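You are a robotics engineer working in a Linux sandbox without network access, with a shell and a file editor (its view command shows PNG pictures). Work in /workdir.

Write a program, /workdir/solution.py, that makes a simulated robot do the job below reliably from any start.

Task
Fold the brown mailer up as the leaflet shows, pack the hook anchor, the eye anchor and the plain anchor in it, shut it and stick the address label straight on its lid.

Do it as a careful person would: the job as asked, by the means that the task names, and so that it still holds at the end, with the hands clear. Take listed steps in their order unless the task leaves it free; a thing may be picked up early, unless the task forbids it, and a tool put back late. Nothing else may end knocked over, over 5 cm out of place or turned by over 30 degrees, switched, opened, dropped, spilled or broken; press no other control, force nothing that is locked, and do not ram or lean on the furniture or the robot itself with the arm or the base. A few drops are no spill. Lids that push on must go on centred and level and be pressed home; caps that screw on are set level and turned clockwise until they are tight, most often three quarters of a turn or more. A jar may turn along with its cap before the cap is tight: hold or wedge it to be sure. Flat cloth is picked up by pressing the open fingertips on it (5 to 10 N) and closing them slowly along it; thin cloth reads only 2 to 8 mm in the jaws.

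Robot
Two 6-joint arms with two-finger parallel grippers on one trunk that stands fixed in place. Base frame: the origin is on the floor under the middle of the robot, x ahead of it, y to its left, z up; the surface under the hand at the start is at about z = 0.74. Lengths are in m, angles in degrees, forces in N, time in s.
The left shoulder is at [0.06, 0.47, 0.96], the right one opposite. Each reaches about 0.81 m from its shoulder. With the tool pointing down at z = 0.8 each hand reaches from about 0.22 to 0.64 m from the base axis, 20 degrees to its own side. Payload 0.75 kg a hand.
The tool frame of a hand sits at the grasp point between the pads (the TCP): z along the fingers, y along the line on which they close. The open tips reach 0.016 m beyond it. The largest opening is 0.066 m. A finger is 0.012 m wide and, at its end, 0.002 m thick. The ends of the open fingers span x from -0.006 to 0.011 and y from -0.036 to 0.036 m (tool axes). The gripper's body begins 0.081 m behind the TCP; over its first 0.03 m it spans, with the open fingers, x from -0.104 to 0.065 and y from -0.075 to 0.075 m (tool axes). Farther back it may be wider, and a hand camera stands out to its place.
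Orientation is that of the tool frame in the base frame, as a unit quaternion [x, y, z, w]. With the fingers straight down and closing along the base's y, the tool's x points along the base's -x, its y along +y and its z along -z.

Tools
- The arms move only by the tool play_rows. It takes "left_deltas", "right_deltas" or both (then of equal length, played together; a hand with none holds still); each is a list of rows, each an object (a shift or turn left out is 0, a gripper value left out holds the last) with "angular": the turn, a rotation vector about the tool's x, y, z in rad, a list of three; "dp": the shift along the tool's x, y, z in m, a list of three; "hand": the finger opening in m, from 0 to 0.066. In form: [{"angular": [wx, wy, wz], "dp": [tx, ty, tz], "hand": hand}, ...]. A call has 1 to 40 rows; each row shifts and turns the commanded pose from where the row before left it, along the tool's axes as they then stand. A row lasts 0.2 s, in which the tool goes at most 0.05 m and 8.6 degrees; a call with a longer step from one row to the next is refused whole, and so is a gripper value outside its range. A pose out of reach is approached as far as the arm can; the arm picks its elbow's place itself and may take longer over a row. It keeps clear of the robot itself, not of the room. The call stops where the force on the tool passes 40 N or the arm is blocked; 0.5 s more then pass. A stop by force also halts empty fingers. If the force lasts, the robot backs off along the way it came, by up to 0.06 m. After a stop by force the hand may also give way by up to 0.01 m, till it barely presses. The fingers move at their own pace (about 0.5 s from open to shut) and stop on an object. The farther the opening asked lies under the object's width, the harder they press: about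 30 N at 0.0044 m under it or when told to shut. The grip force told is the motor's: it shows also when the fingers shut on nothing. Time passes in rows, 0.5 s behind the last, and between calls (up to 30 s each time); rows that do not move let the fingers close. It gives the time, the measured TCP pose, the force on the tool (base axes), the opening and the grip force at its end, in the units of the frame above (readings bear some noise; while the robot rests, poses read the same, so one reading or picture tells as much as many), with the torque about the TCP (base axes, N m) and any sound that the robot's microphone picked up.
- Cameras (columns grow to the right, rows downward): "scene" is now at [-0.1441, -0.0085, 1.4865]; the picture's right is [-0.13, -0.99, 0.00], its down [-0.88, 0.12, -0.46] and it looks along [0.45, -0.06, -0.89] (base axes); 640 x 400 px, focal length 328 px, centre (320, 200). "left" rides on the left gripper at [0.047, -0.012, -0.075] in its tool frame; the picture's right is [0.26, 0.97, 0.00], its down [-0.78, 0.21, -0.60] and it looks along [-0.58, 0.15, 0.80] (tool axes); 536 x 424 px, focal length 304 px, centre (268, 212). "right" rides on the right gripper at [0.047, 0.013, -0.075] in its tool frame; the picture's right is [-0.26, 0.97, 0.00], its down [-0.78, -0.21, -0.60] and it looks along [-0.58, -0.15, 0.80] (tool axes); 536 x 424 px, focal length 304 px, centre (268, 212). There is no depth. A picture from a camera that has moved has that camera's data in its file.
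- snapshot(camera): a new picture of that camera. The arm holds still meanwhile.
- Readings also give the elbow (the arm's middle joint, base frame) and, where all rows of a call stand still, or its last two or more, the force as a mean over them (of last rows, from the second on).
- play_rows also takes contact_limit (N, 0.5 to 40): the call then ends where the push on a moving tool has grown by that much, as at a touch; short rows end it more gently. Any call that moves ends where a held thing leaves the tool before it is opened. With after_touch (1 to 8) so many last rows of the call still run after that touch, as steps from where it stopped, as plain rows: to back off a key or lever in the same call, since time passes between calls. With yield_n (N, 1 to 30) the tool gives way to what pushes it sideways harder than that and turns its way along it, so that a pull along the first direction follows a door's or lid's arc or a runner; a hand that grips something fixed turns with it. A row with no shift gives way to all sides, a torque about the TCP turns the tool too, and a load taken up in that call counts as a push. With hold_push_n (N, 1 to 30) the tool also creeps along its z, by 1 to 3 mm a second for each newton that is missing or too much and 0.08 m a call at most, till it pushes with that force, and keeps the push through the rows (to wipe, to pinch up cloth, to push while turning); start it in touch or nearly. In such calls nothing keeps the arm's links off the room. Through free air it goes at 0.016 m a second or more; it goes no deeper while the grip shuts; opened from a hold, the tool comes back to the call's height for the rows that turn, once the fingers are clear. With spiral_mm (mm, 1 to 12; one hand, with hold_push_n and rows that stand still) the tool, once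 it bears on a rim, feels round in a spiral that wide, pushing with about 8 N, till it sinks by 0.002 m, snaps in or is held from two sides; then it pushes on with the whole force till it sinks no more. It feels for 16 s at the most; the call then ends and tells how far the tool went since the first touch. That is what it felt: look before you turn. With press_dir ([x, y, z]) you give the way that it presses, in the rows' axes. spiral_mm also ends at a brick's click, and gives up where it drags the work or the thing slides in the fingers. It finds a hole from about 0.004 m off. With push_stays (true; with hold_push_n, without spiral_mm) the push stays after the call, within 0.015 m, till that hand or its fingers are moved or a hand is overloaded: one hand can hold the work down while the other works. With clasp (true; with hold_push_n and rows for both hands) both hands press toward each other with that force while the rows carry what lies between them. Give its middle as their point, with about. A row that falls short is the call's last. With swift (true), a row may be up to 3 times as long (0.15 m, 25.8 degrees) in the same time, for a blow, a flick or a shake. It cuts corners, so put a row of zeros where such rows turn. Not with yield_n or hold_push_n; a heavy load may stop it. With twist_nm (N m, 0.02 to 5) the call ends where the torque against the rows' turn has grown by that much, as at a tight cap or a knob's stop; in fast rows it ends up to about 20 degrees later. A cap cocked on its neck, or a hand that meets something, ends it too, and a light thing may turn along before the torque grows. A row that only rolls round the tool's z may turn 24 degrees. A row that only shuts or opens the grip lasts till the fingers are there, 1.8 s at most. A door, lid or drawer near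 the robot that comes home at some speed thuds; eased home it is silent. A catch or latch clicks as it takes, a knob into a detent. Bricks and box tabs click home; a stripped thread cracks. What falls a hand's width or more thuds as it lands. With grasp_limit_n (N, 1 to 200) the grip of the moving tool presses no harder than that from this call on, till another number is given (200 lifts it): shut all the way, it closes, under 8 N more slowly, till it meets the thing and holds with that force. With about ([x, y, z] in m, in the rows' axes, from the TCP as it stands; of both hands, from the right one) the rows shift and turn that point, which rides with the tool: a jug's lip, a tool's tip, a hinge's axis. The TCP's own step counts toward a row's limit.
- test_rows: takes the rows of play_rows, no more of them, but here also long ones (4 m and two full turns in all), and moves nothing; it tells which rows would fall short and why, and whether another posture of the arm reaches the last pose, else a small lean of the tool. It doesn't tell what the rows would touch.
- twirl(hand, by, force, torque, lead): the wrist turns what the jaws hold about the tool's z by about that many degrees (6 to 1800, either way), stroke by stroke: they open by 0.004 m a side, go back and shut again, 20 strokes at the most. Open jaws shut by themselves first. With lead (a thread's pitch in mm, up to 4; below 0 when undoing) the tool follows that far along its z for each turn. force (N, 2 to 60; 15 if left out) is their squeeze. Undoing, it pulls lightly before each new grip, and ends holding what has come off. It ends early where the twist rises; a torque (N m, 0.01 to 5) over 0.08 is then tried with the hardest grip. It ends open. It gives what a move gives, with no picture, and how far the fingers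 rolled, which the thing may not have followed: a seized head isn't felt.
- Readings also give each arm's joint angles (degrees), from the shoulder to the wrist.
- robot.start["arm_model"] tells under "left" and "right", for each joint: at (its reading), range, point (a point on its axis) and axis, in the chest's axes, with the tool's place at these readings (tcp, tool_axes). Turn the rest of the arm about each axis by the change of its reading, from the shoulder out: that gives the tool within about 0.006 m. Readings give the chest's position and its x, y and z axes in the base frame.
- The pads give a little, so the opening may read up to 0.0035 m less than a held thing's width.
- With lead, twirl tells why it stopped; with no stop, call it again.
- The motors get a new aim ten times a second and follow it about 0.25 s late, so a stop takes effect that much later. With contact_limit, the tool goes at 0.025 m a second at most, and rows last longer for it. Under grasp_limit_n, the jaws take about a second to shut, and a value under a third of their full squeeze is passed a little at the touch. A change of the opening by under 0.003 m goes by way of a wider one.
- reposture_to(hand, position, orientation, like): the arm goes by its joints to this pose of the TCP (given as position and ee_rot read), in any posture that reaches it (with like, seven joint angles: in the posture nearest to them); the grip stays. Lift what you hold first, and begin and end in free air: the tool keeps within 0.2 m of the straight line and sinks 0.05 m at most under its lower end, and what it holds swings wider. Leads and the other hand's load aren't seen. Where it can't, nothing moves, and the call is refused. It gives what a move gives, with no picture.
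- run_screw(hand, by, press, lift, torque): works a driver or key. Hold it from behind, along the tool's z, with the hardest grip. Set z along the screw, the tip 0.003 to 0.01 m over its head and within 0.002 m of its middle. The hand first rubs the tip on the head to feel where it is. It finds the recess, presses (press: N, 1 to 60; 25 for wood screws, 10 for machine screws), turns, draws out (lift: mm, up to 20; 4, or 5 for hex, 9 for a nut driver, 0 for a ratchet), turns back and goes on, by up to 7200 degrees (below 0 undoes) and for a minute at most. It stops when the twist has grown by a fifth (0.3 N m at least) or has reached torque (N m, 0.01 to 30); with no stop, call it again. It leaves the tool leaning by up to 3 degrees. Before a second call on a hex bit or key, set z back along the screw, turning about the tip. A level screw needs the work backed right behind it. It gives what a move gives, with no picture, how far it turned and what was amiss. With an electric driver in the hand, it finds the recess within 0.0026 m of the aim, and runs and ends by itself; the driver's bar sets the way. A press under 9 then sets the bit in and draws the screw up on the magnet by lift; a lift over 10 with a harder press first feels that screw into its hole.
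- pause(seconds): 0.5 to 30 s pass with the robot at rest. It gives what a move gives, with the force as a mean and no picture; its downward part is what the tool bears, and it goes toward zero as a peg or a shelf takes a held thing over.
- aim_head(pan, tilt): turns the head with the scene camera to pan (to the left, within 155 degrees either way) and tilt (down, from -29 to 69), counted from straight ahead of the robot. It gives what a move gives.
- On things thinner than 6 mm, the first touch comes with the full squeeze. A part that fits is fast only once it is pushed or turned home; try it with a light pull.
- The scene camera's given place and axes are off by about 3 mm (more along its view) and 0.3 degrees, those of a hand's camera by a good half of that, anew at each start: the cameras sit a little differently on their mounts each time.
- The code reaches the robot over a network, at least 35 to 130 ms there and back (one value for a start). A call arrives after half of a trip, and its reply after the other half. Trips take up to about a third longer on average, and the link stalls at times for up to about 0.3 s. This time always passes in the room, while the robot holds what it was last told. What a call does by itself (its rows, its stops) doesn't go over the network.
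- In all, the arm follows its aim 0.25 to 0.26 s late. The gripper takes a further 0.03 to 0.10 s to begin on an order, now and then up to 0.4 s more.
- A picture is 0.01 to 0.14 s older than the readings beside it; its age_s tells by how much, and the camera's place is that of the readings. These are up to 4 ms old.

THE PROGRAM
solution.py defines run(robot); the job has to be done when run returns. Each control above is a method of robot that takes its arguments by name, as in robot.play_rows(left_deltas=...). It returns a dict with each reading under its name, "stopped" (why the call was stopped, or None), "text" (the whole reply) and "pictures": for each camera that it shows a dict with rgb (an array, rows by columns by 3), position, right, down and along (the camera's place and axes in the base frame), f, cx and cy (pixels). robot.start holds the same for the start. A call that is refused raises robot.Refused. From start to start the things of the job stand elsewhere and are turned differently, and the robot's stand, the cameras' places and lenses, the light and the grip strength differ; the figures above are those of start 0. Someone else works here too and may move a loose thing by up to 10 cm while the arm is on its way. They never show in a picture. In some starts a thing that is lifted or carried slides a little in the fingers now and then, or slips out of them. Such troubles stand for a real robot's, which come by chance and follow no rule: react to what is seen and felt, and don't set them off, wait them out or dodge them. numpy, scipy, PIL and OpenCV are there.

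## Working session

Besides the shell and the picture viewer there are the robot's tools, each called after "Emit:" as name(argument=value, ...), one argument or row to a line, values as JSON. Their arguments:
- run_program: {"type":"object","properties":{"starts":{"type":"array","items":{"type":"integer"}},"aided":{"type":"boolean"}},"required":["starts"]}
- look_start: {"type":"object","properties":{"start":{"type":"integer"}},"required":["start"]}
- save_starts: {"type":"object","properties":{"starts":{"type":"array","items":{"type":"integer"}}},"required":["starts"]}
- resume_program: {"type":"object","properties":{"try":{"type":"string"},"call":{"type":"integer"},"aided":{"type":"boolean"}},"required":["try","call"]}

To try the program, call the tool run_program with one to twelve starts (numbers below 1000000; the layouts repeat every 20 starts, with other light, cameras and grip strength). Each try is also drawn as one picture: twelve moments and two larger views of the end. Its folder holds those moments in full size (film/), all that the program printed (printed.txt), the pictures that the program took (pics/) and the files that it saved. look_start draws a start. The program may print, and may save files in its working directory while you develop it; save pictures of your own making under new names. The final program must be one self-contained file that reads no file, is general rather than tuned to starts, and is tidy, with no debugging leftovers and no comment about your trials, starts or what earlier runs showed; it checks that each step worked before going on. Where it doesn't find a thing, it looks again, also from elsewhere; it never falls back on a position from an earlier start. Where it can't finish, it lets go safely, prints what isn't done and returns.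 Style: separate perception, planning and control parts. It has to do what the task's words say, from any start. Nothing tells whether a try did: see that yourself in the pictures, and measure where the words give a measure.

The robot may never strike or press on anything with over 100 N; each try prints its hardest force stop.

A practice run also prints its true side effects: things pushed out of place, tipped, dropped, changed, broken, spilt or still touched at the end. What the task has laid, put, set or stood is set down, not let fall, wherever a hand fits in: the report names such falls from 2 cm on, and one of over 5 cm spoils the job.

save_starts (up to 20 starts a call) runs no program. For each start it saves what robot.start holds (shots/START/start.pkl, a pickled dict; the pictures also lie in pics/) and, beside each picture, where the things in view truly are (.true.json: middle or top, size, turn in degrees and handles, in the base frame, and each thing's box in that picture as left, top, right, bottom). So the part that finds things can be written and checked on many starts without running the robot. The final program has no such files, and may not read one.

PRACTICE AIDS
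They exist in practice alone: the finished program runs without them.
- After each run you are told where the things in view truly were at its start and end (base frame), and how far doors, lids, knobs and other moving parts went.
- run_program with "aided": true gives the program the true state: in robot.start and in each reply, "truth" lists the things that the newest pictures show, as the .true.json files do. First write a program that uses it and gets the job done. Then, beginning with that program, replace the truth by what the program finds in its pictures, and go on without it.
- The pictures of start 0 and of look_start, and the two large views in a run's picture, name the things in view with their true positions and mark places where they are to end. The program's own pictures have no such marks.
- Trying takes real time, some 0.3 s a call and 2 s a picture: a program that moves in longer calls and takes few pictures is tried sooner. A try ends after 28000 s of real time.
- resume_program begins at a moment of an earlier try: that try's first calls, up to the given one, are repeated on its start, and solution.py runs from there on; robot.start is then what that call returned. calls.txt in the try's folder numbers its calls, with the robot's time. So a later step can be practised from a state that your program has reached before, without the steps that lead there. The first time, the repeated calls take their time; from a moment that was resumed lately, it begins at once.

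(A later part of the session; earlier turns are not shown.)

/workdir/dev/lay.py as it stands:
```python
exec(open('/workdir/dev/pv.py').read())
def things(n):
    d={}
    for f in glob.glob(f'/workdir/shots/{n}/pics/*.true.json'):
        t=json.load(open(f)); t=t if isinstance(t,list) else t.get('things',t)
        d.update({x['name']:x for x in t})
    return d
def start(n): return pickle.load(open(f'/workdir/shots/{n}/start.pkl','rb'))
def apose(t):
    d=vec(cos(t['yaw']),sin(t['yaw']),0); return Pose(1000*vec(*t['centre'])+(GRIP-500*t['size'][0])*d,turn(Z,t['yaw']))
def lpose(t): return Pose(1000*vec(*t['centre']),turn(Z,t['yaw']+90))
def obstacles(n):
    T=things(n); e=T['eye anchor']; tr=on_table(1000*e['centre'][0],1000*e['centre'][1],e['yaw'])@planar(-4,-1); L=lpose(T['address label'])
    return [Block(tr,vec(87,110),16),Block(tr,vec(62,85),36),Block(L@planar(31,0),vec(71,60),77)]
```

```bash
cd /workdir; sed -n 1,340p src/e_job.py
```

```text
CAMERAS = {**HAND, SCENE: 'scene'}
GAZES = ((0, 58), (20, 52), (-20, 52), (0, 45))     # the head's pan and tilt


class Eyes:
    """Takes the pictures, and keeps up to date what is known of the things and the arms."""

    def __init__(self, arms):
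        self.arms, self.belief = arms, Belief()
        self.tray = self.feeder = self.gaze = None
        self.has_mailer = False
        self.gauged = set()

    def picture(self, side):
        """A new view, and the reading from which its camera's true pose follows."""
        reply = self.arms.robot.snapshot(camera=CAMERAS[side])
        view = View(reply['pictures'][CAMERAS[side]])
        if side != SCENE and side not in self.gauged:
            self.belief.mount[side] = measure_mount(view, side)
            self.gauged.add(side)
        if side != SCENE:
            view.cover_fingers(self.belief.mount[side], self.arms.arm[side].width)
        return view, view.pose if side == SCENE else self.arms.arm[side].q

    def view(self, side):
        """A new view with its camera's true pose."""
        view, reading = self.picture(side)
        view.pose = self.belief.camera(side, reading)
        return view

    def look(self, side, *guesses):
        """Finds the mailer about where it is believed to be, folded by the best of the guesses."""
        view, reading = self.picture(side)
        self.belief.weigh(view, side, reading, guesses)
        if not self.belief.see(view, side, reading):
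            self.belief.doubt(10, 4)
            if not self.belief.see(view, side, reading):
                raise Failed('the mailer does not look as expected')
        for hand, arm in self.arms.arm.items():
            arm.calibrate(self.belief.offsets(hand))
        self.arms.frame = self.belief.place

    def gazes(self):
        """Turns the head to one gaze after the other."""
        for gaze in GAZES:
            if gaze != self.gaze:
                self.arms.take(self.arms.robot.aim_head(pan=gaze[0], tilt=gaze[1]))
                self.gaze = gaze
            yield gaze

    def survey(self):
        """Finds the mailer, the tray and the feeder anew with the scene camera."""
        mailer, tray, feeder = False, None, None
        for _ in self.gazes():
            view, reading = self.picture(SCENE)
            if self.has_mailer:
                mailer = mailer or self.belief.search(view, self.belief.place, 130, 40)
            else:
                mailer = mailer or self.belief.search(view, on_table(370, -20), 180, 180)
            view.pose = self.belief.camera(SCENE, reading)
            tray, feeder = tray or find_tray(view), feeder or find_feeder(view)
            self.tray, self.feeder = tray or self.tray, feeder or self.feeder
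            if mailer and self.tray and self.feeder:
                self.has_mailer, self.arms.frame = True, self.belief.place
                return
        raise Failed('the mailer, the tray or the label is not to be seen')

    def obstacles(self):
        return [self.tray, Block(self.tray.pose, self.tray.half - 25, 36),
                Block(self.feeder @ planar(31, 0), vec(71, 60), FEEDER_TOP + 2)]

    def anchor(self, anchor):
        """Finds an anchor with the scene camera: in the tray, or else on the table."""
        mailer = Block(self.belief.place, vec(62, 104), 60)
        for _ in self.gazes():
            view = self.view(SCENE)
            score, pose = find_anchor(view, anchor, self.tray.pose @ planar(0, 0, 0, TRAY_RIM), 100, [mailer])
            if score > 0.2:
                return pose @ anchor.cradled
            score, pose = find_anchor(view, anchor, on_table(400, -200, 0, 9), 200, [mailer, self.tray])
            if score > 0.2:
                return pose
        raise Failed(f'the {anchor.name} anchor is not to be seen')


def require(condition, complaint):
    if not condition:
        raise Failed(complaint)


class Hands:
    """Plays plans, with a look at the mailer before the fingers come close."""

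    def __init__(self, arms, eyes):
        self.arms, self.eyes = arms, eyes
        self.keeping = set()        # hands that grip something which they must not drop
        self.holding = set()        # hands that hold the card down

    def play(self, part, *plans, **options):
        """Plays one part of the plans together."""
        options.setdefault('learn', part in ('hover', 'near'))
        if part == 'work':
            self.eyes.belief.doubt(3, 1.2)
        require(self.arms.play({plan.side: getattr(plan, part) for plan in plans}, **options),
                'a hand was stopped on its way')

    def swing_points(self, side):
        """Places in free air beside the mailer, where a wrist may turn over."""
        x, y, _ = self.eyes.belief.place.p
        return [self.arms.frame.inv(vec(x + dx, y + side * dy, TABLE + height))
                for height in (180, 230) for dy in (240, 300, 190) for dx in (-10, -60, -110, 40)]

    def prepare(self, plan):
        """Brings an arm into a posture from which it can go straight to a plan's start."""
        arms, side, first = self.arms, plan.side, poses_of(plan)[0]
        if arms.can_go(side, first, wrist=plan.wrist):
            return
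        points = self.swing_points(side)
        entry = next((arms.frame @ Pose(p, first.R) for p in points if reachable(
            side, plan.wrist, [arms.frame @ Pose(p, first.R), arms.frame @ first], JOINT_MARGIN - 3)), None)
        require(entry, f'the {HAND[side]} arm cannot reach its work')
        now = arms.goal(side)
        if np.linalg.norm(now.p - points[0]) > 30 and side * (now.p - points[0]) @ V < 30:
            out = next((p for p in points if arms.can_go(side, Pose(p, now.R))), None)
            require(out is not None and arms.move(side, Way(out)), f'the {HAND[side]} arm is stuck')
        arms.turn_over(side, postures(side, entry)[plan.wrist])

    def hover(self, *plans, **options):
        for plan in plans:
            self.prepare(plan)
        self.play('hover', *plans, **options)

    def look(self, *plans):
        for plan in plans:
            self.eyes.look(plan.side)

    def approach(self, *plans):
        self.hover(*plans)
        self.look(*plans)
        self.play('near', *plans)

    def work(self, *plans):
        self.approach(*plans)
        self.play('work', *plans)

    def angle(self, name):
        """A crease's angle; where it is not known, it is looked at from elsewhere."""
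        belief, side = self.eyes.belief, RIGHT if isinstance(name, str) else name[-1]
        for plan in plan_inspections(side):
            if belief.doubts[name] >= SURE and within_reach(plan, belief.place):
                self.arms.frame = belief.place
                self.hover(plan)
                self.look(plan)
        require(belief.doubts[name] < SURE, 'a panel of the mailer is not to be seen')
        return belief.angles[name]

    def holds(self, side, least, most=OPEN):
        return least < self.arms.arm[side].width < most

    def let_go(self):
        """Backs both hands out of the work; one that holds the card down goes last."""
        arms = self.arms
        arms.frame = WORLD
        for side in sorted(set(HAND) - self.keeping, key=lambda side: side in self.holding):
            pose = arms.arm[side].pose
            if pose.p[2] < TABLE + 240:
                gap = 0 if side in self.holding else min(arms.arm[side].width + 24, OPEN)
                arms.move(side, Way(gap=gap, force=0 * Z), Way(), grasp_limit_n=200)
                for back, up in ((40, 5), (40, 70)):
                    if arms.can_go(side, Pose(backed(pose, back) + up * Z, pose.R)):
                        arms.move(side, Way(backed(pose, back) + up * Z, speed=15))
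        self.holding.clear()

    def hold(self, plan, looking=True):
        """Holds the card down until `release`."""
        self.hover(plan)
        if looking:
            self.look(plan)
        self.holding.add(plan.side)
        self.play('near', plan)
        self.play('work', plan)

    def release(self, plan):
        self.play('leave', plan)
        self.holding.remove(plan.side)

    def park(self):
        self.arms.frame = WORLD
        free = [side for side in HAND if side not in self.keeping]
        self.hover(*map(plan_park, free), learn=False)
        for side, arm in self.arms.arm.items():
            if arm.unsure and side in free:
                self.arms.reposture(side, arm.q_goal + arm.offsets)


# ======================================================================================
# The job
# ======================================================================================

class Job:
    """The steps of the job. Each goes by what it finds, so that it can be begun anew."""

    TRIES = 4

    def __init__(self, robot):
        self.arms = Arms(robot)
        self.eyes = Eyes(self.arms)
        self.hands = Hands(self.arms, self.eyes)
        self.belief = self.eyes.belief
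        self.rolled = []            # the sides that are locked
        self.picked = set()         # the anchors that have been lifted
        self.packed = []            # where anchors lie in the mailer, in its frame
        self.is_shut = False
        self.is_laid = False        # whether the label has touched the lid

    def steps(self):
        return [('gauge the arms', self.gauge),
                *[(f'raise the {WALLS[end]} wall', partial(self.raise_wall, end)) for end in WALLS],
                *[(f'{what} on the {HAND[side]}', partial(step, side)) for side in (RIGHT, LEFT)
                  for what, step in (('fold the ears in', self.fold_ears), ('roll the side', self.roll_side))],
                ('seat the sides', self.seat_sides),
                *[(f'pack the {anchor.name} anchor', partial(self.pack, anchor)) for anchor in ANCHORS],
                ('bend the wings', self.bend_wings), ('bend the flap', self.bend_flap),
                ('square the wings', self.square_wings), ('shut the lid', self.shut_lid),
                ('stick the label on', self.stick_label), ('smooth the label', self.smooth_label),
                ('have the label straight', self.check_label)]

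    def attempt(self, name, step):
        """Does a step, beginning anew where it goes wrong; tells whether it is done."""
        for _ in range(self.TRIES):
            try:
                self.hands.park()
                self.eyes.survey()
                step()
                return True
            except (Failed, self.arms.robot.Refused) as trouble:
                print(f'Trying to {name}: {trouble}.')
                self.hands.let_go()
        return False

    def angle(self, name):
        return self.hands.angle(name)

    def expect(self, *creases):
        for crease in creases:
            self.belief.expect(*crease)

    def unsettle(self, *names):
        """These creases are about to be worked on; where they end is open till then."""
        self.expect(*[(name, self.belief.angles[name], UNKNOWN) for name in names])

    def gauge(self):
        for plans in zip(*map(plan_views, HAND)):
            x, y, _ = np.clip(self.belief.place.p, (300, -40, 0), (380, 10, 0))
            self.arms.frame = on_table(x, y)
            self.hands.hover(*plans)
            self.hands.look(*plans)

    def bring(self, wish, plans):
        """Slides the mailer to where there is room and reach for the plans."""
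        for stroke in range(8):
            here, angles, obstacles = self.belief.place, self.belief.angles, self.eyes.obstacles()
            site = choose_site(here, wish, angles, plans, obstacles, 4 + 2 * stroke)
            if site is None:
                return
            route = choose_route(here, site, angles, obstacles)
            if self.is_shut:
                presses = {side: Pose(vec(0, side * 78, LID_TOP), astride(side, 25)) for side in HAND}
            elif self.angle('front') < 8:
                presses, route = choose_presses(route, obstacles)
            else:
                presses = {side: Pose(vec(-12, side * 135, CARD), astride(side, 0)) for side in HAND}
            require(len(route) > 1, 'the mailer is out of reach')
            self.slide(route[1:], presses)
        raise Failed('the mailer does not come to its place')

    def slide(self, route, presses):
        def plans():
            place = self.belief.place
            path = [planar(*(place.inv @ pose).p[:2], pose.yaw - place.yaw) for pose in route]
            if self.rolled and not self.is_shut:
                return [plan_carry(self.rolled[0], path)]
            return [plan_drag(side, press, path) for side, press in presses.items()]

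        self.hands.hover(*plans())
        self.hands.look(*plans())
        moves = plans()
        for part in ('near', 'work', 'leave'):
            self.hands.play(part, *moves)
        self.belief.put(route[-1], 8, 4)
        self.hands.park()
        self.eyes.survey()

    def nip(self, plan, crease):
        """Bends a flat edge up far enough for a finger to get under it."""
        for _ in range(3):
            if self.angle(crease) > 7:
                return
            self.hands.approach(plan)
            self.unsettle(crease)
            self.hands.play('work', plan, grasp_limit_n=6)
            held = self.hands.holds(plan.side, 53)
            self.hands.play('leave', plan, grasp_limit_n=200)
            self.expect((crease, 12 if held else 2, 6))
            self.hands.look(plan)
        require(self.angle(crease) > 7, 'the edge did not come up')

    def raise_wall(self, end):
        hands, wall, ear = self.hands, WALLS[end], ('ear', end, RIGHT)
        start = self.angle(wall)
        if start > 75:
            return
        holds = {FRONT: [plan_hold(LEFT, 25, 30, 35, V)],
                 BACK: [plan_hold(LEFT, 5, 20, 20, V), plan_hold(LEFT, -20, 204, 10, V)]}[end]
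        if start < 30:
            grasp, swing = plan_ear_scoop(end), plan_wall(end)
            later = [plan_ear_nip(BACK), plan_ear_scoop(BACK), plan_wall(BACK)] if end == FRONT else []
            self.bring(on_table(340, 15, 5), [*holds, plan_ear_nip(end), grasp, swing, *later])
            if start < 8:
                self.nip(plan_ear_nip(end), ear)
            grasp = plan_ear_scoop(end, self.angle(ear))
        else:
            grasp, swing, holds = plan_ear_pinch(end, start, self.angle(ear)), plan_wall(end, start), holds[-1:]
            self.bring(on_table(340, 15, 5), [*holds, grasp, swing])
        hands.hover(grasp._replace(hover=grasp.hover[:1]))
        hands.hold(holds[0])
        hands.approach(grasp)
        self.unsettle(wall, ear)
        hands.play('work', grasp)
        require(hands.holds(RIGHT, 0.9), 'the ear is not in the fingers')
        hands.play('near', swing, learn=False)
        for hold, next_hold in zip(holds, holds[1:]):
            hands.release(hold)
            hands.hold(next_hold, looking=False)
        hands.play('work', swing)
        self.arms.wait(WALL_WAIT[end])
        hands.play('leave', swing)
        self.expect((wall, 85, 8), (ear, 0, 8), (('ear', end, LEFT), {FRONT: -13, BACK: -1}[end], 4))
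```

```bash
cd /workdir; sed -n 341,668p src/e_job.py
```

```text
        hands.release(holds[-1])
        hands.look(swing)
        require(self.angle(wall) > 75, 'the wall does not stand')

    def fold_ears(self, side):
        hands, hold, nip = self.hands, plan_side_hold(side), plan_side_nip(side)
        sweeps = {end: plan_ear(end, side) for end in (BACK, FRONT) if self.angle(('ear', end, side)) < 72}
        if not sweeps:
            return
        wish = {RIGHT: on_table(345, 40, 5), LEFT: on_table(355, -90, -5)}[side]
        later = [plan_erect(side), plan_side_scoop(side), plan_side_roll(side)] if not self.rolled else []
        self.bring(wish, [hold, nip, *sweeps.values(), *later])
        self.nip(nip, ('inner', side))
        hands.hold(hold)
        hands.hover(plan_ear_view(side))
        self.eyes.look(side)
        for end, sweep_in in sweeps.items():
            ear = ('ear', end, side)
            hands.hover(sweep_in)
            hands.play('near', sweep_in)
            self.unsettle(ear)
            hands.play('work', sweep_in)
            self.arms.wait(12)
            hands.play('leave', sweep_in)
            self.expect((ear, 88, 10))
            hands.look(sweep_in)
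            require(self.angle(ear) > 72, 'an ear sprang back')
        hands.release(hold)

    def roll_side(self, side):
        hands, hold = self.hands, plan_side_hold(side)
        outer, top, inner = creases = [(name, side) for name in ('outer', 'top', 'inner')]
        nip, scoop = plan_side_nip(side), plan_side_scoop(side)
        erect = [] if self.rolled else [plan_erect(side)]

        def rolling():
            return plan_side_roll(side, *[self.belief.angles[crease] for crease in creases])

        if self.angle(outer) < 84:
            wish = {RIGHT: on_table(345, 40, 5), LEFT: on_table(350, -95, -5)}[side]
            flat = self.angle(outer) < 22
            plans = [nip, scoop, plan_side_roll(side)] if flat else [rolling()]
            self.bring(wish, [hold, *erect, *plans, plan_side_lock(side, 8)])
            if flat:
                self.nip(nip, inner)
            hands.hold(hold)
            for plan in erect:
                hands.hover(plan)
                hands.play('work', plan)
                self.expect(*[(wall, 86, 3) for wall in WALLS.values()])
            if flat:
                hands.approach(scoop)
                self.unsettle(outer)
                hands.play('work', scoop)
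                hands.play('leave', scoop)
                self.expect((outer, 39, 10), (inner, 15, 6))
            hands.hover(plan_side_roll(side))
            self.eyes.look(side)
            require(self.belief.angles[outer] > 22, 'the side did not come up')
            roll = rolling()
            hands.play('near', roll)
            self.expect((outer, 51, 10), (top, 32, 4), (inner, 68, 12))
            self.lock_side(side, roll)
            hands.release(hold)
            self.eyes.look(side)
            require(self.angle(outer) > 84, 'the side did not lock')
        self.expect((outer, 90, 0), (top, 82, 0), (inner, 98, 0), *[(('ear', end, side), 90, 0) for end in WALLS])
        self.rolled.append(side)

    def lock_side(self, side, roll):
        """Rolls a side in, and works its two tabs home by their clicks."""
        arms, hands = self.arms, self.hands
        arms.clicks = 0
        hands.play('work', roll)
        for force in (8, 14, 20) if hands.holds(side, 6, 13) else ():
            lock = plan_side_lock(side, force)
            hands.play('work', lock)
            if arms.clicks >= 2:
                break
            arms.move(side, Way(gap=13, force=0 * Z), *lock.hover)
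        if arms.clicks:
            self.expect((('outer', side), 90, 5), (('top', side), 80, 4), (('inner', side), 100, 4))
        hands.play('leave', plan_side_lock(side, 0) if arms.clicks else roll)

    def lid_tilt(self):
        return self.angle('back') + self.angle('lid') - 90

    def come_to_packing_place(self):
        plans = [*plan_show(), plan_lay(WORLD), plan_tack(), plan_smooth(LABEL_SPOT)]
        if not self.is_shut:
            plans += [*[plan(side, -6) for side in HAND for plan in (plan_wing_bend, plan_wing_squeeze)],
                      *map(plan_seat, HAND), plan_put(ANCHORS[0], -U, LEFT), plan_flap(-6),
                      plan_lower(-6, 60), plan_shut()]
        self.bring(on_table(390, -25), plans)

    def seat_sides(self):
        self.come_to_packing_place()
        plans = [plan_seat(side) for side in HAND]
        self.hands.work(*plans)
        require(all(self.arms.at(side).p[2] < LID_TOP + 8 for side in HAND), 'a side stands too high')
        self.hands.play('leave', *plans)
        for side in HAND:
            self.expect((('outer', side), 90, 0), (('top', side), 86, 0), (('inner', side), 94, 0))

    def pack(self, anchor):
        hands = self.hands
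        self.come_to_packing_place()
        if anchor.name in self.picked and self.lies_inside(anchor):
            return
        hands.park()
        pick, put = self.pick(anchor)
        source, self.arms.frame = self.arms.frame, self.belief.place
        try:
            hands.play('hover', put, carrying=True)
            hands.look(put)
            for part in ('near', 'work'):
                hands.play(part, put, carrying=True)
            require(hands.holds(RIGHT, *ANCHOR_WIDTH), 'the anchor has slipped')
        except Failed:
            if hands.holds(RIGHT, *ANCHOR_WIDTH):
                self.put_back(pick, put, source)
            raise
        hands.play('leave', put)
        require(self.lies_inside(anchor), 'the anchor is not in the mailer')

    def pick(self, anchor):
        """Lifts an anchor; gives the plans for picking it and for laying it in."""
        arms, eyes, hands = self.arms, self.eyes, self.hands

        def packing(pose):
            arms.frame = on_table(*pose.p[:2], pose.yaw)
            plans = choose_packing(anchor, arms.frame, pose.p[2] - TABLE, self.belief.place, self.belief.angles)
            require(plans, 'the anchor is out of reach')
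            return plans

        pose = eyes.anchor(anchor)
        hands.hover(packing(pose)[0])
        score, pose = find_anchor(eyes.view(RIGHT), anchor, pose, 45)
        require(score > 0.45, 'the anchor is not where it was')
        pick, put = packing(pose)
        hands.hover(pick)
        hands.play('near', pick)
        height = pose.p[2] - TABLE
        for along in (0, -6, 6, 0):
            pick = plan_pick(pick.hover[0].R, height, along)
            hands.play('work', pick)
            if hands.holds(RIGHT, *ANCHOR_WIDTH):
                self.picked.add(anchor.name)
                hands.play('leave', pick, carrying=True)
                return pick, put
            if hands.holds(RIGHT, -1, ANCHOR_WIDTH[0]):
                height = min(height, 12.5)
        raise Failed('the anchor is not in the fingers')

    def put_back(self, pick, put, source):
        here = self.arms.at(RIGHT)
        self.arms.move(RIGHT, Way(backed(here, max(95 - here.p[2], 0)), speed=10), *put.leave[-2:])
        self.arms.frame = source
        for part in ('hover', 'near', 'work', 'leave'):
            self.hands.play(part, plan_put_back(pick))

    def lies_inside(self, anchor):
        """Looks whether an anchor lies in the mailer, and notes where."""
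        peek = plan_peek()
        self.hands.hover(peek)
        self.hands.look(peek)
        place = self.belief.place
        others = [Block(place @ other.pose, *other[1:]) for other in self.packed]
        score, pose = find_anchor(self.eyes.view(RIGHT), anchor, place @ planar(0, 0, 0, 11), 70, others)
        self.hands.play('leave', peek)
        inside = score > 0.35 and (np.abs(place.inv(pose.p)[:2]) < (WALL_U, WING_V)).all()
        if inside:
            middle = pose @ planar(anchor.length / 2 - GRIP, 0)
            self.packed.append(Block(place.inv @ middle, vec(anchor.length / 2, 6), 30))
        return inside

    def bend_wings(self):
        self.come_to_packing_place()
        self.work_wings(plan_wing_bend, 40, 58)

    def square_wings(self):
        self.work_wings(plan_wing_squeeze, 88, 99)

    def work_wings(self, planner, least, expected):
        """Works on those wings, both at once, that are not yet bent as far as `least`."""
        hands, wings = self.hands, [('wing', side) for side in HAND]
        sides = [side for side in HAND if self.angle(('wing', side)) < least]
        if not sides:
            return
        plans = [planner(side, self.lid_tilt()) for side in sides]
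        hands.hover(*plans)
        hands.look(*plans)
        plans = [planner(side, self.lid_tilt()) for side in sides]
        hands.play('near', *plans)
        self.unsettle(*[('wing', side) for side in sides])
        hands.play('work', *plans)
        hands.play('leave', *plans)
        self.expect(*[(('wing', side), expected, 10) for side in sides], ('lid', self.angle('lid'), 3))
        hands.look(*plans)
        require(min(map(self.angle, wings)) > least, 'a wing sprang back')

    def bend_flap(self):
        if self.angle('flap') > 40:
            return
        self.hands.hover(plan_flap(self.lid_tilt()))
        self.eyes.look(RIGHT)
        plan = plan_flap(self.lid_tilt())
        self.hands.play('near', plan)
        self.unsettle('flap')
        self.hands.play('work', plan)
        self.hands.play('leave', plan)
        self.expect(('flap', 60, 10), ('lid', self.angle('lid'), 3))
        self.hands.look(plan)
        require(self.angle('flap') > 40, 'the flap sprang back')

    def shut_lid(self):
        hands, shut = self.hands, plan_shut()

        def lowering():
            return plan_lower(self.lid_tilt(), self.angle('flap'))

        if self.lid_tilt() < 84:
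            hands.hover(lowering())
            self.eyes.look(RIGHT)
            lower = lowering()
            hands.play('near', lower)
            self.unsettle('lid')
            hands.play('work', lower, learn=True)
            hands.play('hover', shut)
            hands.play('work', shut)
            self.arms.wait(10)
            hands.play('leave', shut)
            self.expect(('back', 90, 2))
            self.eyes.look(RIGHT, [('lid', 90, 5), ('flap', 90, 0)], [('lid', 53, 8), ('flap', 52, 8)])
            require(self.lid_tilt() > 84, 'the lid sprang back')
        self.expect(*[(name, 90, 0) for name in ('front', 'back', 'lid', 'flap', ('wing', LEFT), ('wing', RIGHT))])
        self.is_shut = True

    def peel_label(self):
        arms, eyes, hands, peel = self.arms, self.eyes, self.hands, plan_peel()
        arms.frame = eyes.feeder
        hands.hover(peel)
        place = find_label(eyes.view(LEFT), [eyes.feeder], 30, 18)
        require(place, 'the label is not where it was')
        arms.frame = eyes.feeder = place
        hands.play('near', peel)
        hands.play('work', peel)
        hands.keeping.add(LEFT)
        hands.play('leave', peel)

    def label_in_hand(self):
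        """How the label lies off in the left hand's fingers, seen by the right hand's camera."""
        arms, (show, watch) = self.arms, plan_show()
        arms.frame = self.belief.place
        self.hands.hover(watch)
        self.hands.look(watch)
        self.hands.play('hover', show)
        planes = [Pose(arms.arm[LEFT].pose.p, arms.frame.R @ turn(V, LABEL_DIP + dip)) @ planar(LABEL_AHEAD, 0)
                  for dip in (0, -12, 12)]
        view = self.eyes.view(RIGHT)
        for plane in planes:
            place = find_label(view, [plane], 20, 24)
            if place:
                return plane.inv @ place
        self.hands.keeping.clear()
        raise Failed('the label is not in the fingers')

    def label_on_lid(self):
        """The label's pose on the lid, in the mailer's frame; None if it is not there."""
        watch = plan_show()[1]
        self.hands.hover(watch)
        self.hands.look(watch)
        lid = self.belief.place @ planar(0, 0, 0, LID_TOP + 1)
        place = find_label(self.eyes.view(RIGHT), [lid], 60, 24)
        return place and lid.inv @ place

    def stick_label(self):
        hands, tack = self.hands, plan_tack()
        if LEFT not in hands.keeping:
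            if self.is_laid and self.label_on_lid():
                return
            self.come_to_packing_place()
            self.peel_label()
        lay = plan_lay(self.label_in_hand())
        for part in ('hover', 'near'):
            hands.play(part, lay)
        hands.keeping.clear()
        self.is_laid = True
        hands.play('work', lay)
        hands.hover(tack)
        hands.play('near', tack)
        hands.play('work', tack)
        hands.play('leave', lay)
        hands.play('leave', tack)
        require(self.label_on_lid(), 'the label is not on the lid')

    def smooth_label(self):
        site = self.label_on_lid()
        require(site, 'the label is not on the lid')
        for part in ('hover', 'near', 'work', 'leave'):
            self.hands.play(part, plan_smooth(site))

    def check_label(self):
        site = self.label_on_lid()
        require(site, 'the label is not on the lid')
        require(abs(site.yaw) < 5, f'the label lies askew by {abs(site.yaw):.0f} degrees')

    def withdraw(self):
        """Leaves both hands empty and clear of the work."""
        try:
            if self.hands.keeping:
                self.arms.frame = self.eyes.feeder
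                for part in ('hover', 'near', 'work', 'leave'):
                    self.hands.play(part, plan_unpeel())
                self.hands.keeping.clear()
            self.hands.park()
        except (Failed, self.arms.robot.Refused) as trouble:
            print(f'Trying to withdraw: {trouble}.')


def run(robot):
    job = Job(robot)
    steps_left = job.steps()
    while steps_left and job.attempt(*steps_left[0]):
        steps_left.pop(0)
    if steps_left:
        print('Not done:', '; '.join(name for name, _ in steps_left))
    job.withdraw()
```

```bash
cd /workdir; cat src/z_dev.py; ls dev; cat pr.sh
```

```text
# ---------------------------------------------------------------- development harness
import pickle, glob, sys, time, traceback
np.set_printoptions(precision=1,suppress=True,linewidth=200)
SH={'front wall':('F','front'),'back wall':('B','back'),'lid':('Lid','lid'),'tuck flap':('T','flap'),'left front ear':('lfe',('ear',-1,1)),'right front ear':('rfe',('ear',-1,-1)),'left back ear':('lbe',('ear',1,1)),'right back ear':('rbe',('ear',1,-1)),'left outer wall':('Lo',('outer',1)),'right outer wall':('Ro',('outer',-1)),'left wall top':('Lt',('top',1)),'right wall top':('Rt',('top',-1)),'left inner wall':('Li',('inner',1)),'right inner wall':('Ri',('inner',-1)),'left lid wing':('lw',('wing',1)),'right lid wing':('rw',('wing',-1))}
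VERBOSE=()
class Spy:
    def __init__(s,robot,n=0):
        s.r=robot; s.start=robot.start; s.n=n; s.Refused=robot.Refused; s.T={}; s.seen=set(); s.note(robot.start); s.last=robot.start
    def note(s,r):
        if 'truth' in r:
            s.seen={t['name'] for t in r['truth']}
            for t in r['truth']: s.T[t['name']]=t
    def __getattr__(s,k):
        f=getattr(s.r,k)
        def g(**a):
            try: r=f(**a)
            except s.Refused as e: print('  !! refused',k,str(e)[:300]); raise
            s.n+=1; s.note(r); s.pic=r['pictures'][a['camera']] if k=='snapshot' else None; s.last=r if 'clock' in r else s.last
            x=[l for l in r['text'].split('\n') if any(w in l for w in('short','sound','click','thud','heard'))]
            if k!='snapshot' and 'job' in LAST:
                o=f'{s.n} {k} t={s.last["clock"]:.0f}'
                for side in HAND:
                    arm=copy(LAST['job'].arms.arm[side]); arm.update(s.last); c=inverse(side,arm.command@Pose(TIP,np.eye(3)),arm.q); fr=LAST['job'].arms.frame
                    o+=f"\n   {arm.name[0]} {fr.inv(arm.pose.p)} e{fr.R.T@(arm.pose.p-arm.goal.p)} F{fr.R.T@arm.felt} w{arm.width:.1f} q{arm.q.round()} c-q{None if c is None else c-arm.q} b{arm.bias}"
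                o+='\n   '+truths(s,NAMES)+''.join(f" | {k_[:5]} {np.round(1000*vec(*t['centre']))} {t.get('yaw')} {t.get('tilt') or ''}" for k_,t in s.T.items() if k_ in s.seen and k_ in('brown mailer','orange sample tray','label feeder','address label','hook anchor','eye anchor','plain anchor'))
                open('trace.txt','a').write(o+'\n')
            if VERBOSE and k!='snapshot':
                print('     >',s.n,k,[l[:200] for l in r['text'].split('\n') if not re.match(r'(left|right)_|chest|head|clock',l)])
                for side in VERBOSE:
                    arm=LAST['job'].arms.arm[side]; arm.update(r); c=postures(side,arm.command@Pose(TIP,np.eye(3)))[np.sign(arm.q[4])]
                    print('       q',arm.q,'cmd-q',wrap(c-arm.q),'bias',arm.bias,'off',arm.offsets,'j3',r[arm.name+'_joint angles'][2])
            if r['stopped'] or x: print('  !!',s.n,(r['stopped'] or '')[:130],[l[:150] for l in x if l not in (r['stopped'] or '')])
            return r
        return g
    def box(s):
        t=s.T['brown mailer']; return on_table(1000*t['centre'][0],1000*t['centre'][1],t['yaw']+90)
CLASSES={c.__name__:c for c in (Arm,Arms,Eyes,Hands,Belief,Job,Pose,Block)}
def pack(x):
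    if isinstance(x,(Pose,Block)): return {'@nt':type(x).__name__,'v':[pack(v) for v in x]}
    if isinstance(x,dict): return {k:pack(v) for k,v in x.items()}
    if isinstance(x,list): return [pack(v) for v in x]
    if isinstance(x,(Arm,Belief)): return {'@ob':type(x).__name__,'v':pack(x.__dict__)}
    return x
def unpack(x):
    if isinstance(x,dict) and '@nt' in x: return CLASSES[x['@nt']](*map(unpack,x['v']))
    if isinstance(x,dict) and '@ob' in x: o=object.__new__(CLASSES[x['@ob']]); o.__dict__=unpack(x['v']); return o
    if isinstance(x,dict): return {k:unpack(v) for k,v in x.items()}
    if isinstance(x,list): return [unpack(v) for v in x]
    return x
def plain(o): return pack({k:v for k,v in o.__dict__.items() if not isinstance(v,(Spy,Arms,Eyes,Hands,Belief))})
def save(job,index):
    s=job.arms.robot
    pickle.dump(dict(arms=plain(job.arms),eyes=plain(job.eyes),job=plain(job),belief=pack(job.belief.__dict__),T=s.T,index=index),open(f'st{s.n}.pkl','wb'))
def load(robot,run_,n):
    d=pickle.load(open(glob.glob(f'/workdir/runs/{run_}*/st{n}.pkl')[0],'rb')); job=Job(Spy(robot,n)); job.arms.robot.T={**d['T'],**job.arms.robot.T}
    for k,o in (('arms',job.arms),('eyes',job.eyes),('job',job),('belief',job.belief)): o.__dict__.update(unpack(d[k]))
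    return job,d['index']
def report(B,s,before=None):
    o=''
    if 'brown mailer' in s.seen:
        t=s.box(); e=t.inv@B.place; o+=f' err({e.p[0]:.1f},{e.p[1]:.1f},{e.p[2]:.1f},{e.yaw:.1f}) at({t.p[0]:.0f},{t.p[1]:.0f},{wrap(t.yaw):.0f})'
        if s.T['brown mailer']['tilt']: o+=f" TILT{s.T['brown mailer']['tilt']}"
    for k,(v,key) in SH.items():
        if 'brown mailer '+k in s.seen:
            t=s.T['brown mailer '+k]['now']; b=B.angles[key]
            if abs(t-b)>4 or (before is not None and before[key]>4.5) or (key=='back' and t>1 and before is not None and LAST.get('B')!=round(t) and not LAST.update(B=round(t))): o+=f" {v}{b:.0f}/{t:.0f}"+('?' if B.doubts[key]>5 else '')
        elif B.doubts[key]>=5 or (before is not None and before[key]>4.5): o+=f" {v}{B.angles[key]:.0f}"+('?' if B.doubts[key]>5 else '')
    return o
def squeeze(p): return {**p,'rgb':cv2.imencode('.png',np.asarray(p['rgb']))[1]}
LAST={}
_track=track
def track(*a,**k):
    LAST['fit']=f=_track(*a,**k); return f
def logged(name):
    f=getattr(Belief,name)
    def g(self,view,*a):
        s=LAST['spy']; before=dict(self.doubts); state=pack(dict(self.__dict__)); t=time.process_time(); LAST['depth']=LAST.get('depth',0)+1
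        state=pickle.loads(pickle.dumps(state))
        try: ok=f(self,view,*a)
        finally: LAST['depth']-=1
        if not LAST['depth']:
            fit=LAST['fit']; who='search' if name=='search' else CAMERAS[a[0]]
            pickle.dump(dict(pic=squeeze(s.pic),belief=state,args=pack(list(a)),T=s.T,seen=s.seen,kind=name,gap=LAST['job'].arms.arm[a[0]].width if name=='see' and a[0] else 0),open(f'v{s.n}.pkl','wb'))
            print(f"{s.n} {who} {'ok' if ok else 'NO'} {fit.score:.2f}/{fit.pieces}"+report(self,s,before)+(f' {time.process_time()-t:.0f}s' if name=='search' else ''))
        return ok
    setattr(Belief,name,g)
logged('see'); logged('search')
_play=Hands.play
def truths(s,keys):
    o=''
    for k,(v,key) in SH.items():
        if key in keys and 'brown mailer '+k in s.T: o+=f" {v}={s.T['brown mailer '+k]['now']:.0f}"+('' if 'brown mailer '+k in s.seen else '~')
    return o
SPLIT={}
def play(self,part,*plans,**k):
    caller=sys._getframe(1); key=(caller.f_code.co_name,part,len(getattr(plans[0],part)))
    if key in SPLIT and not k.pop('piece',0):
        cuts=[0,*SPLIT[key],key[2]]
        for a,b in zip(cuts,cuts[1:]): play(self,part,*[p._replace(**{part:getattr(p,part)[a:b]}) for p in plans],**k)
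        return
    try: _play(self,part,*plans,**k)
    finally:
        if part in LOGPARTS:
            A=self.arms; fr=sys._getframe(1); names=[]
            while fr and fr.f_code.co_name not in('attempt','counted'): names.append(f'{fr.f_code.co_name}:{fr.f_lineno}'); fr=fr.f_back
            o=f'{A.robot.n}   {part} {names[-1] if names else ""}'
            for p in plans:
                side=p.side; x=A.at(side).p; e=x-A.goal(side).p; F=A.frame.R.T@A.arm[side].felt
                o+=f" {HAND[side][0]}({x[0]:.0f},{x[1]:.0f},{x[2]:.0f}) e({e[0]:.1f},{e[1]:.1f},{e[2]:.1f}) F({F[0]:.0f},{F[1]:.0f},{F[2]:.0f}) w{A.arm[side].width:.1f}"
            if 'shut_lid' in o and part=='hover': o+=truths(A.robot,['lid','flap','front','back']); print(o)
            if part=='work':
                o+=truths(A.robot,[n for n,d in self.eyes.belief.doubts.items() if d==UNKNOWN]+['flap','front']*('shut_lid' in o))
                if 'brown mailer' in A.robot.seen:
                    e=A.frame.inv@A.robot.box(); t=A.robot.T['brown mailer']['tilt']
                    if t or SPLIT: o+=f' box({e.p[0]:.0f},{e.p[1]:.0f},{e.yaw:.0f}) tilt{t}'
            if part=='work' or max(np.linalg.norm(A.at(p.side).p-A.goal(p.side).p) for p in plans)>(4 if part=='near' else 12): print(o)
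Hands.play=play; LOGPARTS=('work','near','hover','leave')
_resync=Arm.resync
def resync(self):
    if sys._getframe(1).f_code.co_name=='home_in': e=self.goal.inv@self.pose; print(f'  ~~ {LAST["spy"].n} {self.name} off',e.p,np.degrees(rotvec(e.R)))
    _resync(self)
Arm.resync=resync
def spy_on(name,truth):
    f=globals()[name]
    def g(view,*a,**k):
        r=f(view,*a,**k); s=LAST['spy']; score,pose=r if name=='find_anchor' else (0,r)
        if name!='find_feeder' or a:
            pickle.dump(dict(pic=squeeze(s.pic),pose=pack(view.pose),args=pack([tuple(x)[:1] if isinstance(x,Anchor) else x for x in a]),T=s.T,kind=name),open(f'f{s.n}.pkl','wb'))
        t=truth(s,a); o=''
        if pose is not None and t is not None: e=t.inv@pose; o=f'err({e.p[0]:.1f},{e.p[1]:.1f},{e.p[2]:.1f},{e.yaw:.1f})'
        if name!='find_feeder' or a or pose is None or (t is not None and np.linalg.norm(e.p)>8): print(f'{s.n} {name} {score:.2f}',None if pose is None else pose.p.round(),o)
        return r
    globals()[name]=g
def t_anchor(s,a):
    if a[0].name+' anchor' not in s.seen: return None
    t=s.T[a[0].name+' anchor']; d=vec(cos(t['yaw']),sin(t['yaw']),0); return Pose(1000*vec(*t['centre'])+(GRIP-a[0].length/2)*d,turn(Z,t['yaw']))
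def t_label(s,a,old=False):
    if 'address label' not in s.seen and not old: return None
    t=s.T['address label']; return Pose(1000*vec(*t['centre']),turn(Z,t['yaw']+90))
spy_on('find_anchor',t_anchor); spy_on('find_feeder',t_label); spy_on('find_label',t_label)
LAYOUT={0:(329,23),1:(250,-57),2:(304,-33),3:(285,-124),4:(264,-36),5:(300,-77),6:(348,49),7:(323,-1),8:(357,3),9:(341,50),10:(461,-1),11:(325,35),12:(310,18),13:(346,-23),14:(303,-48),15:(320,-47),16:(335,20),17:(291,-71),18:(323,-7),19:(255,-74)}
VARIANTS={}
def variant(v):
    global TUCK
    print('variant',v); LAST['variant']=v
    TUCK={'B':120,'C':126,'D':88}.get(v,114)
_shut=Job.shut_lid
def shut_lid(self):
    global TUCK
    try: _shut(self)
    finally:
        if TUCK<100: TUCK=114
Job.shut_lid=shut_lid
_stick=Job.stick_label
def stick_label(self):
    if LAST.get('variant')=='E' and not LAST.get('dragged'):
        LAST['dragged']=1; self.bring(on_table(340,70,25),[])
    _stick(self)
Job.stick_label=stick_label
_inside=Job.lies_inside
def lies_inside(self,anchor):
    r=_inside(self,anchor); s=self.arms.robot; t=s.T.get(anchor.name+' anchor')
    if t and 'brown mailer' in s.T:
        p=s.box().inv(1000*vec(*t['centre'])); true=(np.abs(p[:2])<(60,90)).all(); print('   inside',r,true,p.round(),round(wrap(t['yaw']-s.box().yaw)))
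        if true and not r: print('   FALSE NEGATIVE'); return True
    return r
Job.lies_inside=lies_inside
_onlid=Job.label_on_lid
def label_on_lid(self):
    r=_onlid(self); s=self.arms.robot
    if 'address label' in s.T: e=s.box().inv@t_label(s,None,True); print('   on lid',r and (r.p.round(),round(r.yaw,1)),'true',e.p.round(),round(e.yaw,1),s.T['address label'])
    return r
Job.label_on_lid=label_on_lid
def peek(s,what):
    if 'truth' not in s.start: return
    s.snapshot(camera='scene'); print(f'{s.n}   peek {what}'+truths(s,['front','back','lid',('ear',1,-1),('ear',-1,-1)]))
_lock=Job.lock_side
def lock_side(self,side,roll):
    _lock(self,side,roll); print('   clicks',self.arms.clicks)
Job.lock_side=lock_side
def run(robot):
    if VARIANTS and not RESUME:
        c=1000*vec(*next(t for t in robot.start['truth'] if t['name']=='brown mailer')['centre'][:2])
        variant(VARIANTS.get(min(LAYOUT,key=lambda n:np.linalg.norm(c-LAYOUT[n])),'A'))
    job,first=load(robot,*RESUME) if RESUME else (Job(Spy(robot)),0)
    LAST['job']=job; s=LAST['spy']=job.arms.robot; steps_=job.steps(); summary=[]
    for index in range(first,len(steps_)):
        name,step=steps_[index]
        if UNTIL and UNTIL in name: break
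        save(job,index); print(f'## {s.n} {name} t={s.last["clock"]:.0f}'); count=[0]
        def counted(): count[0]+=1; step()
        try: ok=job.attempt(name,counted)
        except Exception: traceback.print_exc(file=sys.stdout); ok=False
        if count[0]!=1 or not ok: summary.append(f'{name} x{count[0]}'+('' if ok else ' FAILED'))
        if not ok: break
    else: index+=1
    save(job,index)
    job.withdraw()
    print('\n'*3+' '*2200); print('END',s.n,f'step {index}/{len(steps_)} t={s.last["clock"]:.0f}',summary)
base0.py
base1.py
base2.py
bk.py
clear.py
cr.py
drag.py
dry.py
dry2.py
ev.py
f1.py
f2.py
f3.py
f4.py
f5.py
fit0.py
fm.py
kin.py
lab.py
lay.py
lid.py
moves.py
o1.py
opt.py
ortho.py
pv.py
q.py
rect.py
rv.py
s1.py
s2.py
s3.py
show.py
slot.py
t1.py
t2.py
t3.py
t4.py
t_cage.py
t_shut.py
why.py
#!/bin/bash
# pr.sh run [grep pattern]
for d in /workdir/runs/$1*; do echo "=== $d"; grep -v '^ *$' $d/printed.txt | grep -E "${2:-.}" | cut -c1-${3:-200}; done
```

```bash
cd /workdir; cat dev/rv.py; cat dev/show.py | head -40; grep -h search runs/064*/printed.txt | awk '{print $4}' | cut -d/ -f1 | sort | uniq -c | tr '\n' ' '; grep -c search runs/064*/printed.txt; grep -h search runs/064_start120/printed.txt
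```

```text
# tools for looking at a run of the Job
exec(open('/workdir/dev/lay.py').read()); exec(open('/workdir/src/e_job.py').read())
_z=open('/workdir/src/z_dev.py').read(); exec(_z[_z.index('SH='):_z.index('def plain')])
def rdir(run): return glob.glob(f'/workdir/runs/{run}*')[0]
def ld(run,name): return unpack(pickle.load(open(f'{rdir(run)}/{name}.pkl','rb')))
def toview(d): return View({**d['pic'],'rgb':cv2.imdecode(d['pic']['rgb'],-1)})
def getlook(run,n):
    d=ld(run,f'v{n}'); B=Belief(); B.__dict__.update(d['belief']); return toview(d),B,d
# show.py run:n ... : picture with the belief's lines after the look
exec(open('/workdir/dev/rv.py').read())
ims=[]
for a in sys.argv[1:]:
    run,n=a.split(':'); v,B,d=getlook(run,int(n))
    if d['kind']=='see':
        side,reading=d['args']; ok=B.see(v,side,reading)
        if not ok:
            ths=found; globals()['found']=lambda f:True; B.see(v,side,reading); globals()['found']=ths
        seen=B.camera(side,reading).inv@B.place
    else:
        reading=v.pose; ok=B.search(v,*d['args']); seen=B.camera(SCENE,reading).inv@B.place
    im=draw(v,seen,B.angles,1.4); cv2.putText(im,f'{a} {ok}',(5,15),0,.5,(255,255,0)); ims.append(im)
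grid(ims,2)
      2 0.56       1 0.62       2 0.63       1 0.64       1 0.65       1 0.66       1 0.67       3 0.68       2 0.69       1 0.70       3 0.71       9 0.72       4 0.73       9 0.74       2 0.75       8 0.76      13 0.77      17 0.78      13 0.79      20 0.80      16 0.81      20 0.82      26 0.83      29 0.84      12 0.85      12 0.86      24 0.87      15 0.88      10 0.89       6 0.90       1 0.91 runs/064_start101/printed.txt:25
runs/064_start106/printed.txt:25
runs/064_start110/printed.txt:28
runs/064_start111/printed.txt:23
runs/064_start112/printed.txt:21
runs/064_start114/printed.txt:22
runs/064_start115/printed.txt:24
runs/064_start117/printed.txt:26
runs/064_start120/printed.txt:26
runs/064_start125/printed.txt:25
runs/064_start136/printed.txt:16
runs/064_start139/printed.txt:23
3 search ok 0.74/120 err(3.0,1.7,-0.1,0.2) at(329,23,-26) 5s
14 search ok 0.74/120 err(3.9,-0.0,-2.4,0.0) at(329,23,-26) 2s
22 search ok 0.75/115 err(4.8,-0.6,-2.2,-0.1) at(320,11,3) 2s
30 search ok 0.78/115 err(3.5,-2.3,-1.7,0.1) at(326,19,5) 2s
54 search ok 0.81/110 err(3.2,-0.7,-1.5,0.3) at(334,22,4) 4s
65 search ok 0.80/112 err(3.2,-2.2,-1.1,0.1) at(324,16,5) 4s
103 search ok 0.72/57 err(3.0,-0.4,-1.1,-0.2) at(321,20,3) B85? lbe-1/-9 rbe0? 3s
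107 search ok 0.81/116 err(2.9,-1.1,-1.1,-0.4) at(321,20,3) lbe-2/-9 3s
118 search ok 0.82/115 err(4.2,-2.9,-0.9,-0.5) at(365,51,10) lbe-3/-9 4s
151 search ok 0.84/114 err(3.1,-2.4,-0.8,-0.3) at(370,55,7) lbe-3/-9 3s
162 search ok 0.82/113 err(3.5,-3.1,-0.8,-0.2) at(342,56,5) lbe-3/-9 2s
188 search ok 0.85/92 err(4.1,-1.8,-0.8,-0.8) at(339,54,4) lbe-3/-9 3s
196 search ok 0.83/95 err(4.1,-1.2,-0.8,0.3) at(340,-101,-15) 2s
236 search ok 0.83/94 err(3.5,-0.6,-0.5,-0.4) at(338,-105,-15) 2s
243 search ok 0.84/95 err(2.8,-2.2,-0.6,0.2) at(350,-105,-5) 2s
266 search ok 0.90/77 err(3.8,-1.5,-0.6,-0.9) at(347,-106,-3) 3s
275 search ok 0.85/76 err(1.9,-1.8,-0.6,-1.0) at(382,-21,1) 3s
286 search ok 0.86/76 err(1.9,-2.5,-0.6,-0.7) at(382,-21,1) 3s
307 search ok 0.84/76 err(3.8,-2.2,-0.8,-0.4) at(381,-22,1) 3s
330 search ok 0.82/76 err(4.4,-1.7,-0.8,-0.5) at(381,-22,1) 4s
353 search ok 0.84/76 err(2.7,-1.8,-0.8,-0.7) at(381,-22,1) 4s
364 search ok 0.86/69 err(2.3,-1.9,-0.6,-0.3) at(384,-22,0) 3s
373 search ok 0.84/66 err(1.8,-1.6,-0.6,-0.6) at(385,-22,0) 3s
383 search ok 0.56/66 err(62.9,-4.7,-0.7,-0.6) at(386,-21,-1) lw105/98 3s
390 search ok 0.62/63 err(170.9,-7.7,-0.7,-2.9) at(386,-21,-1) lw104/98 3s
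392 search ok 0.66/61 err(171.3,-6.4,-0.7,-1.4) at(386,-21,-1) lw104/98 3s
```

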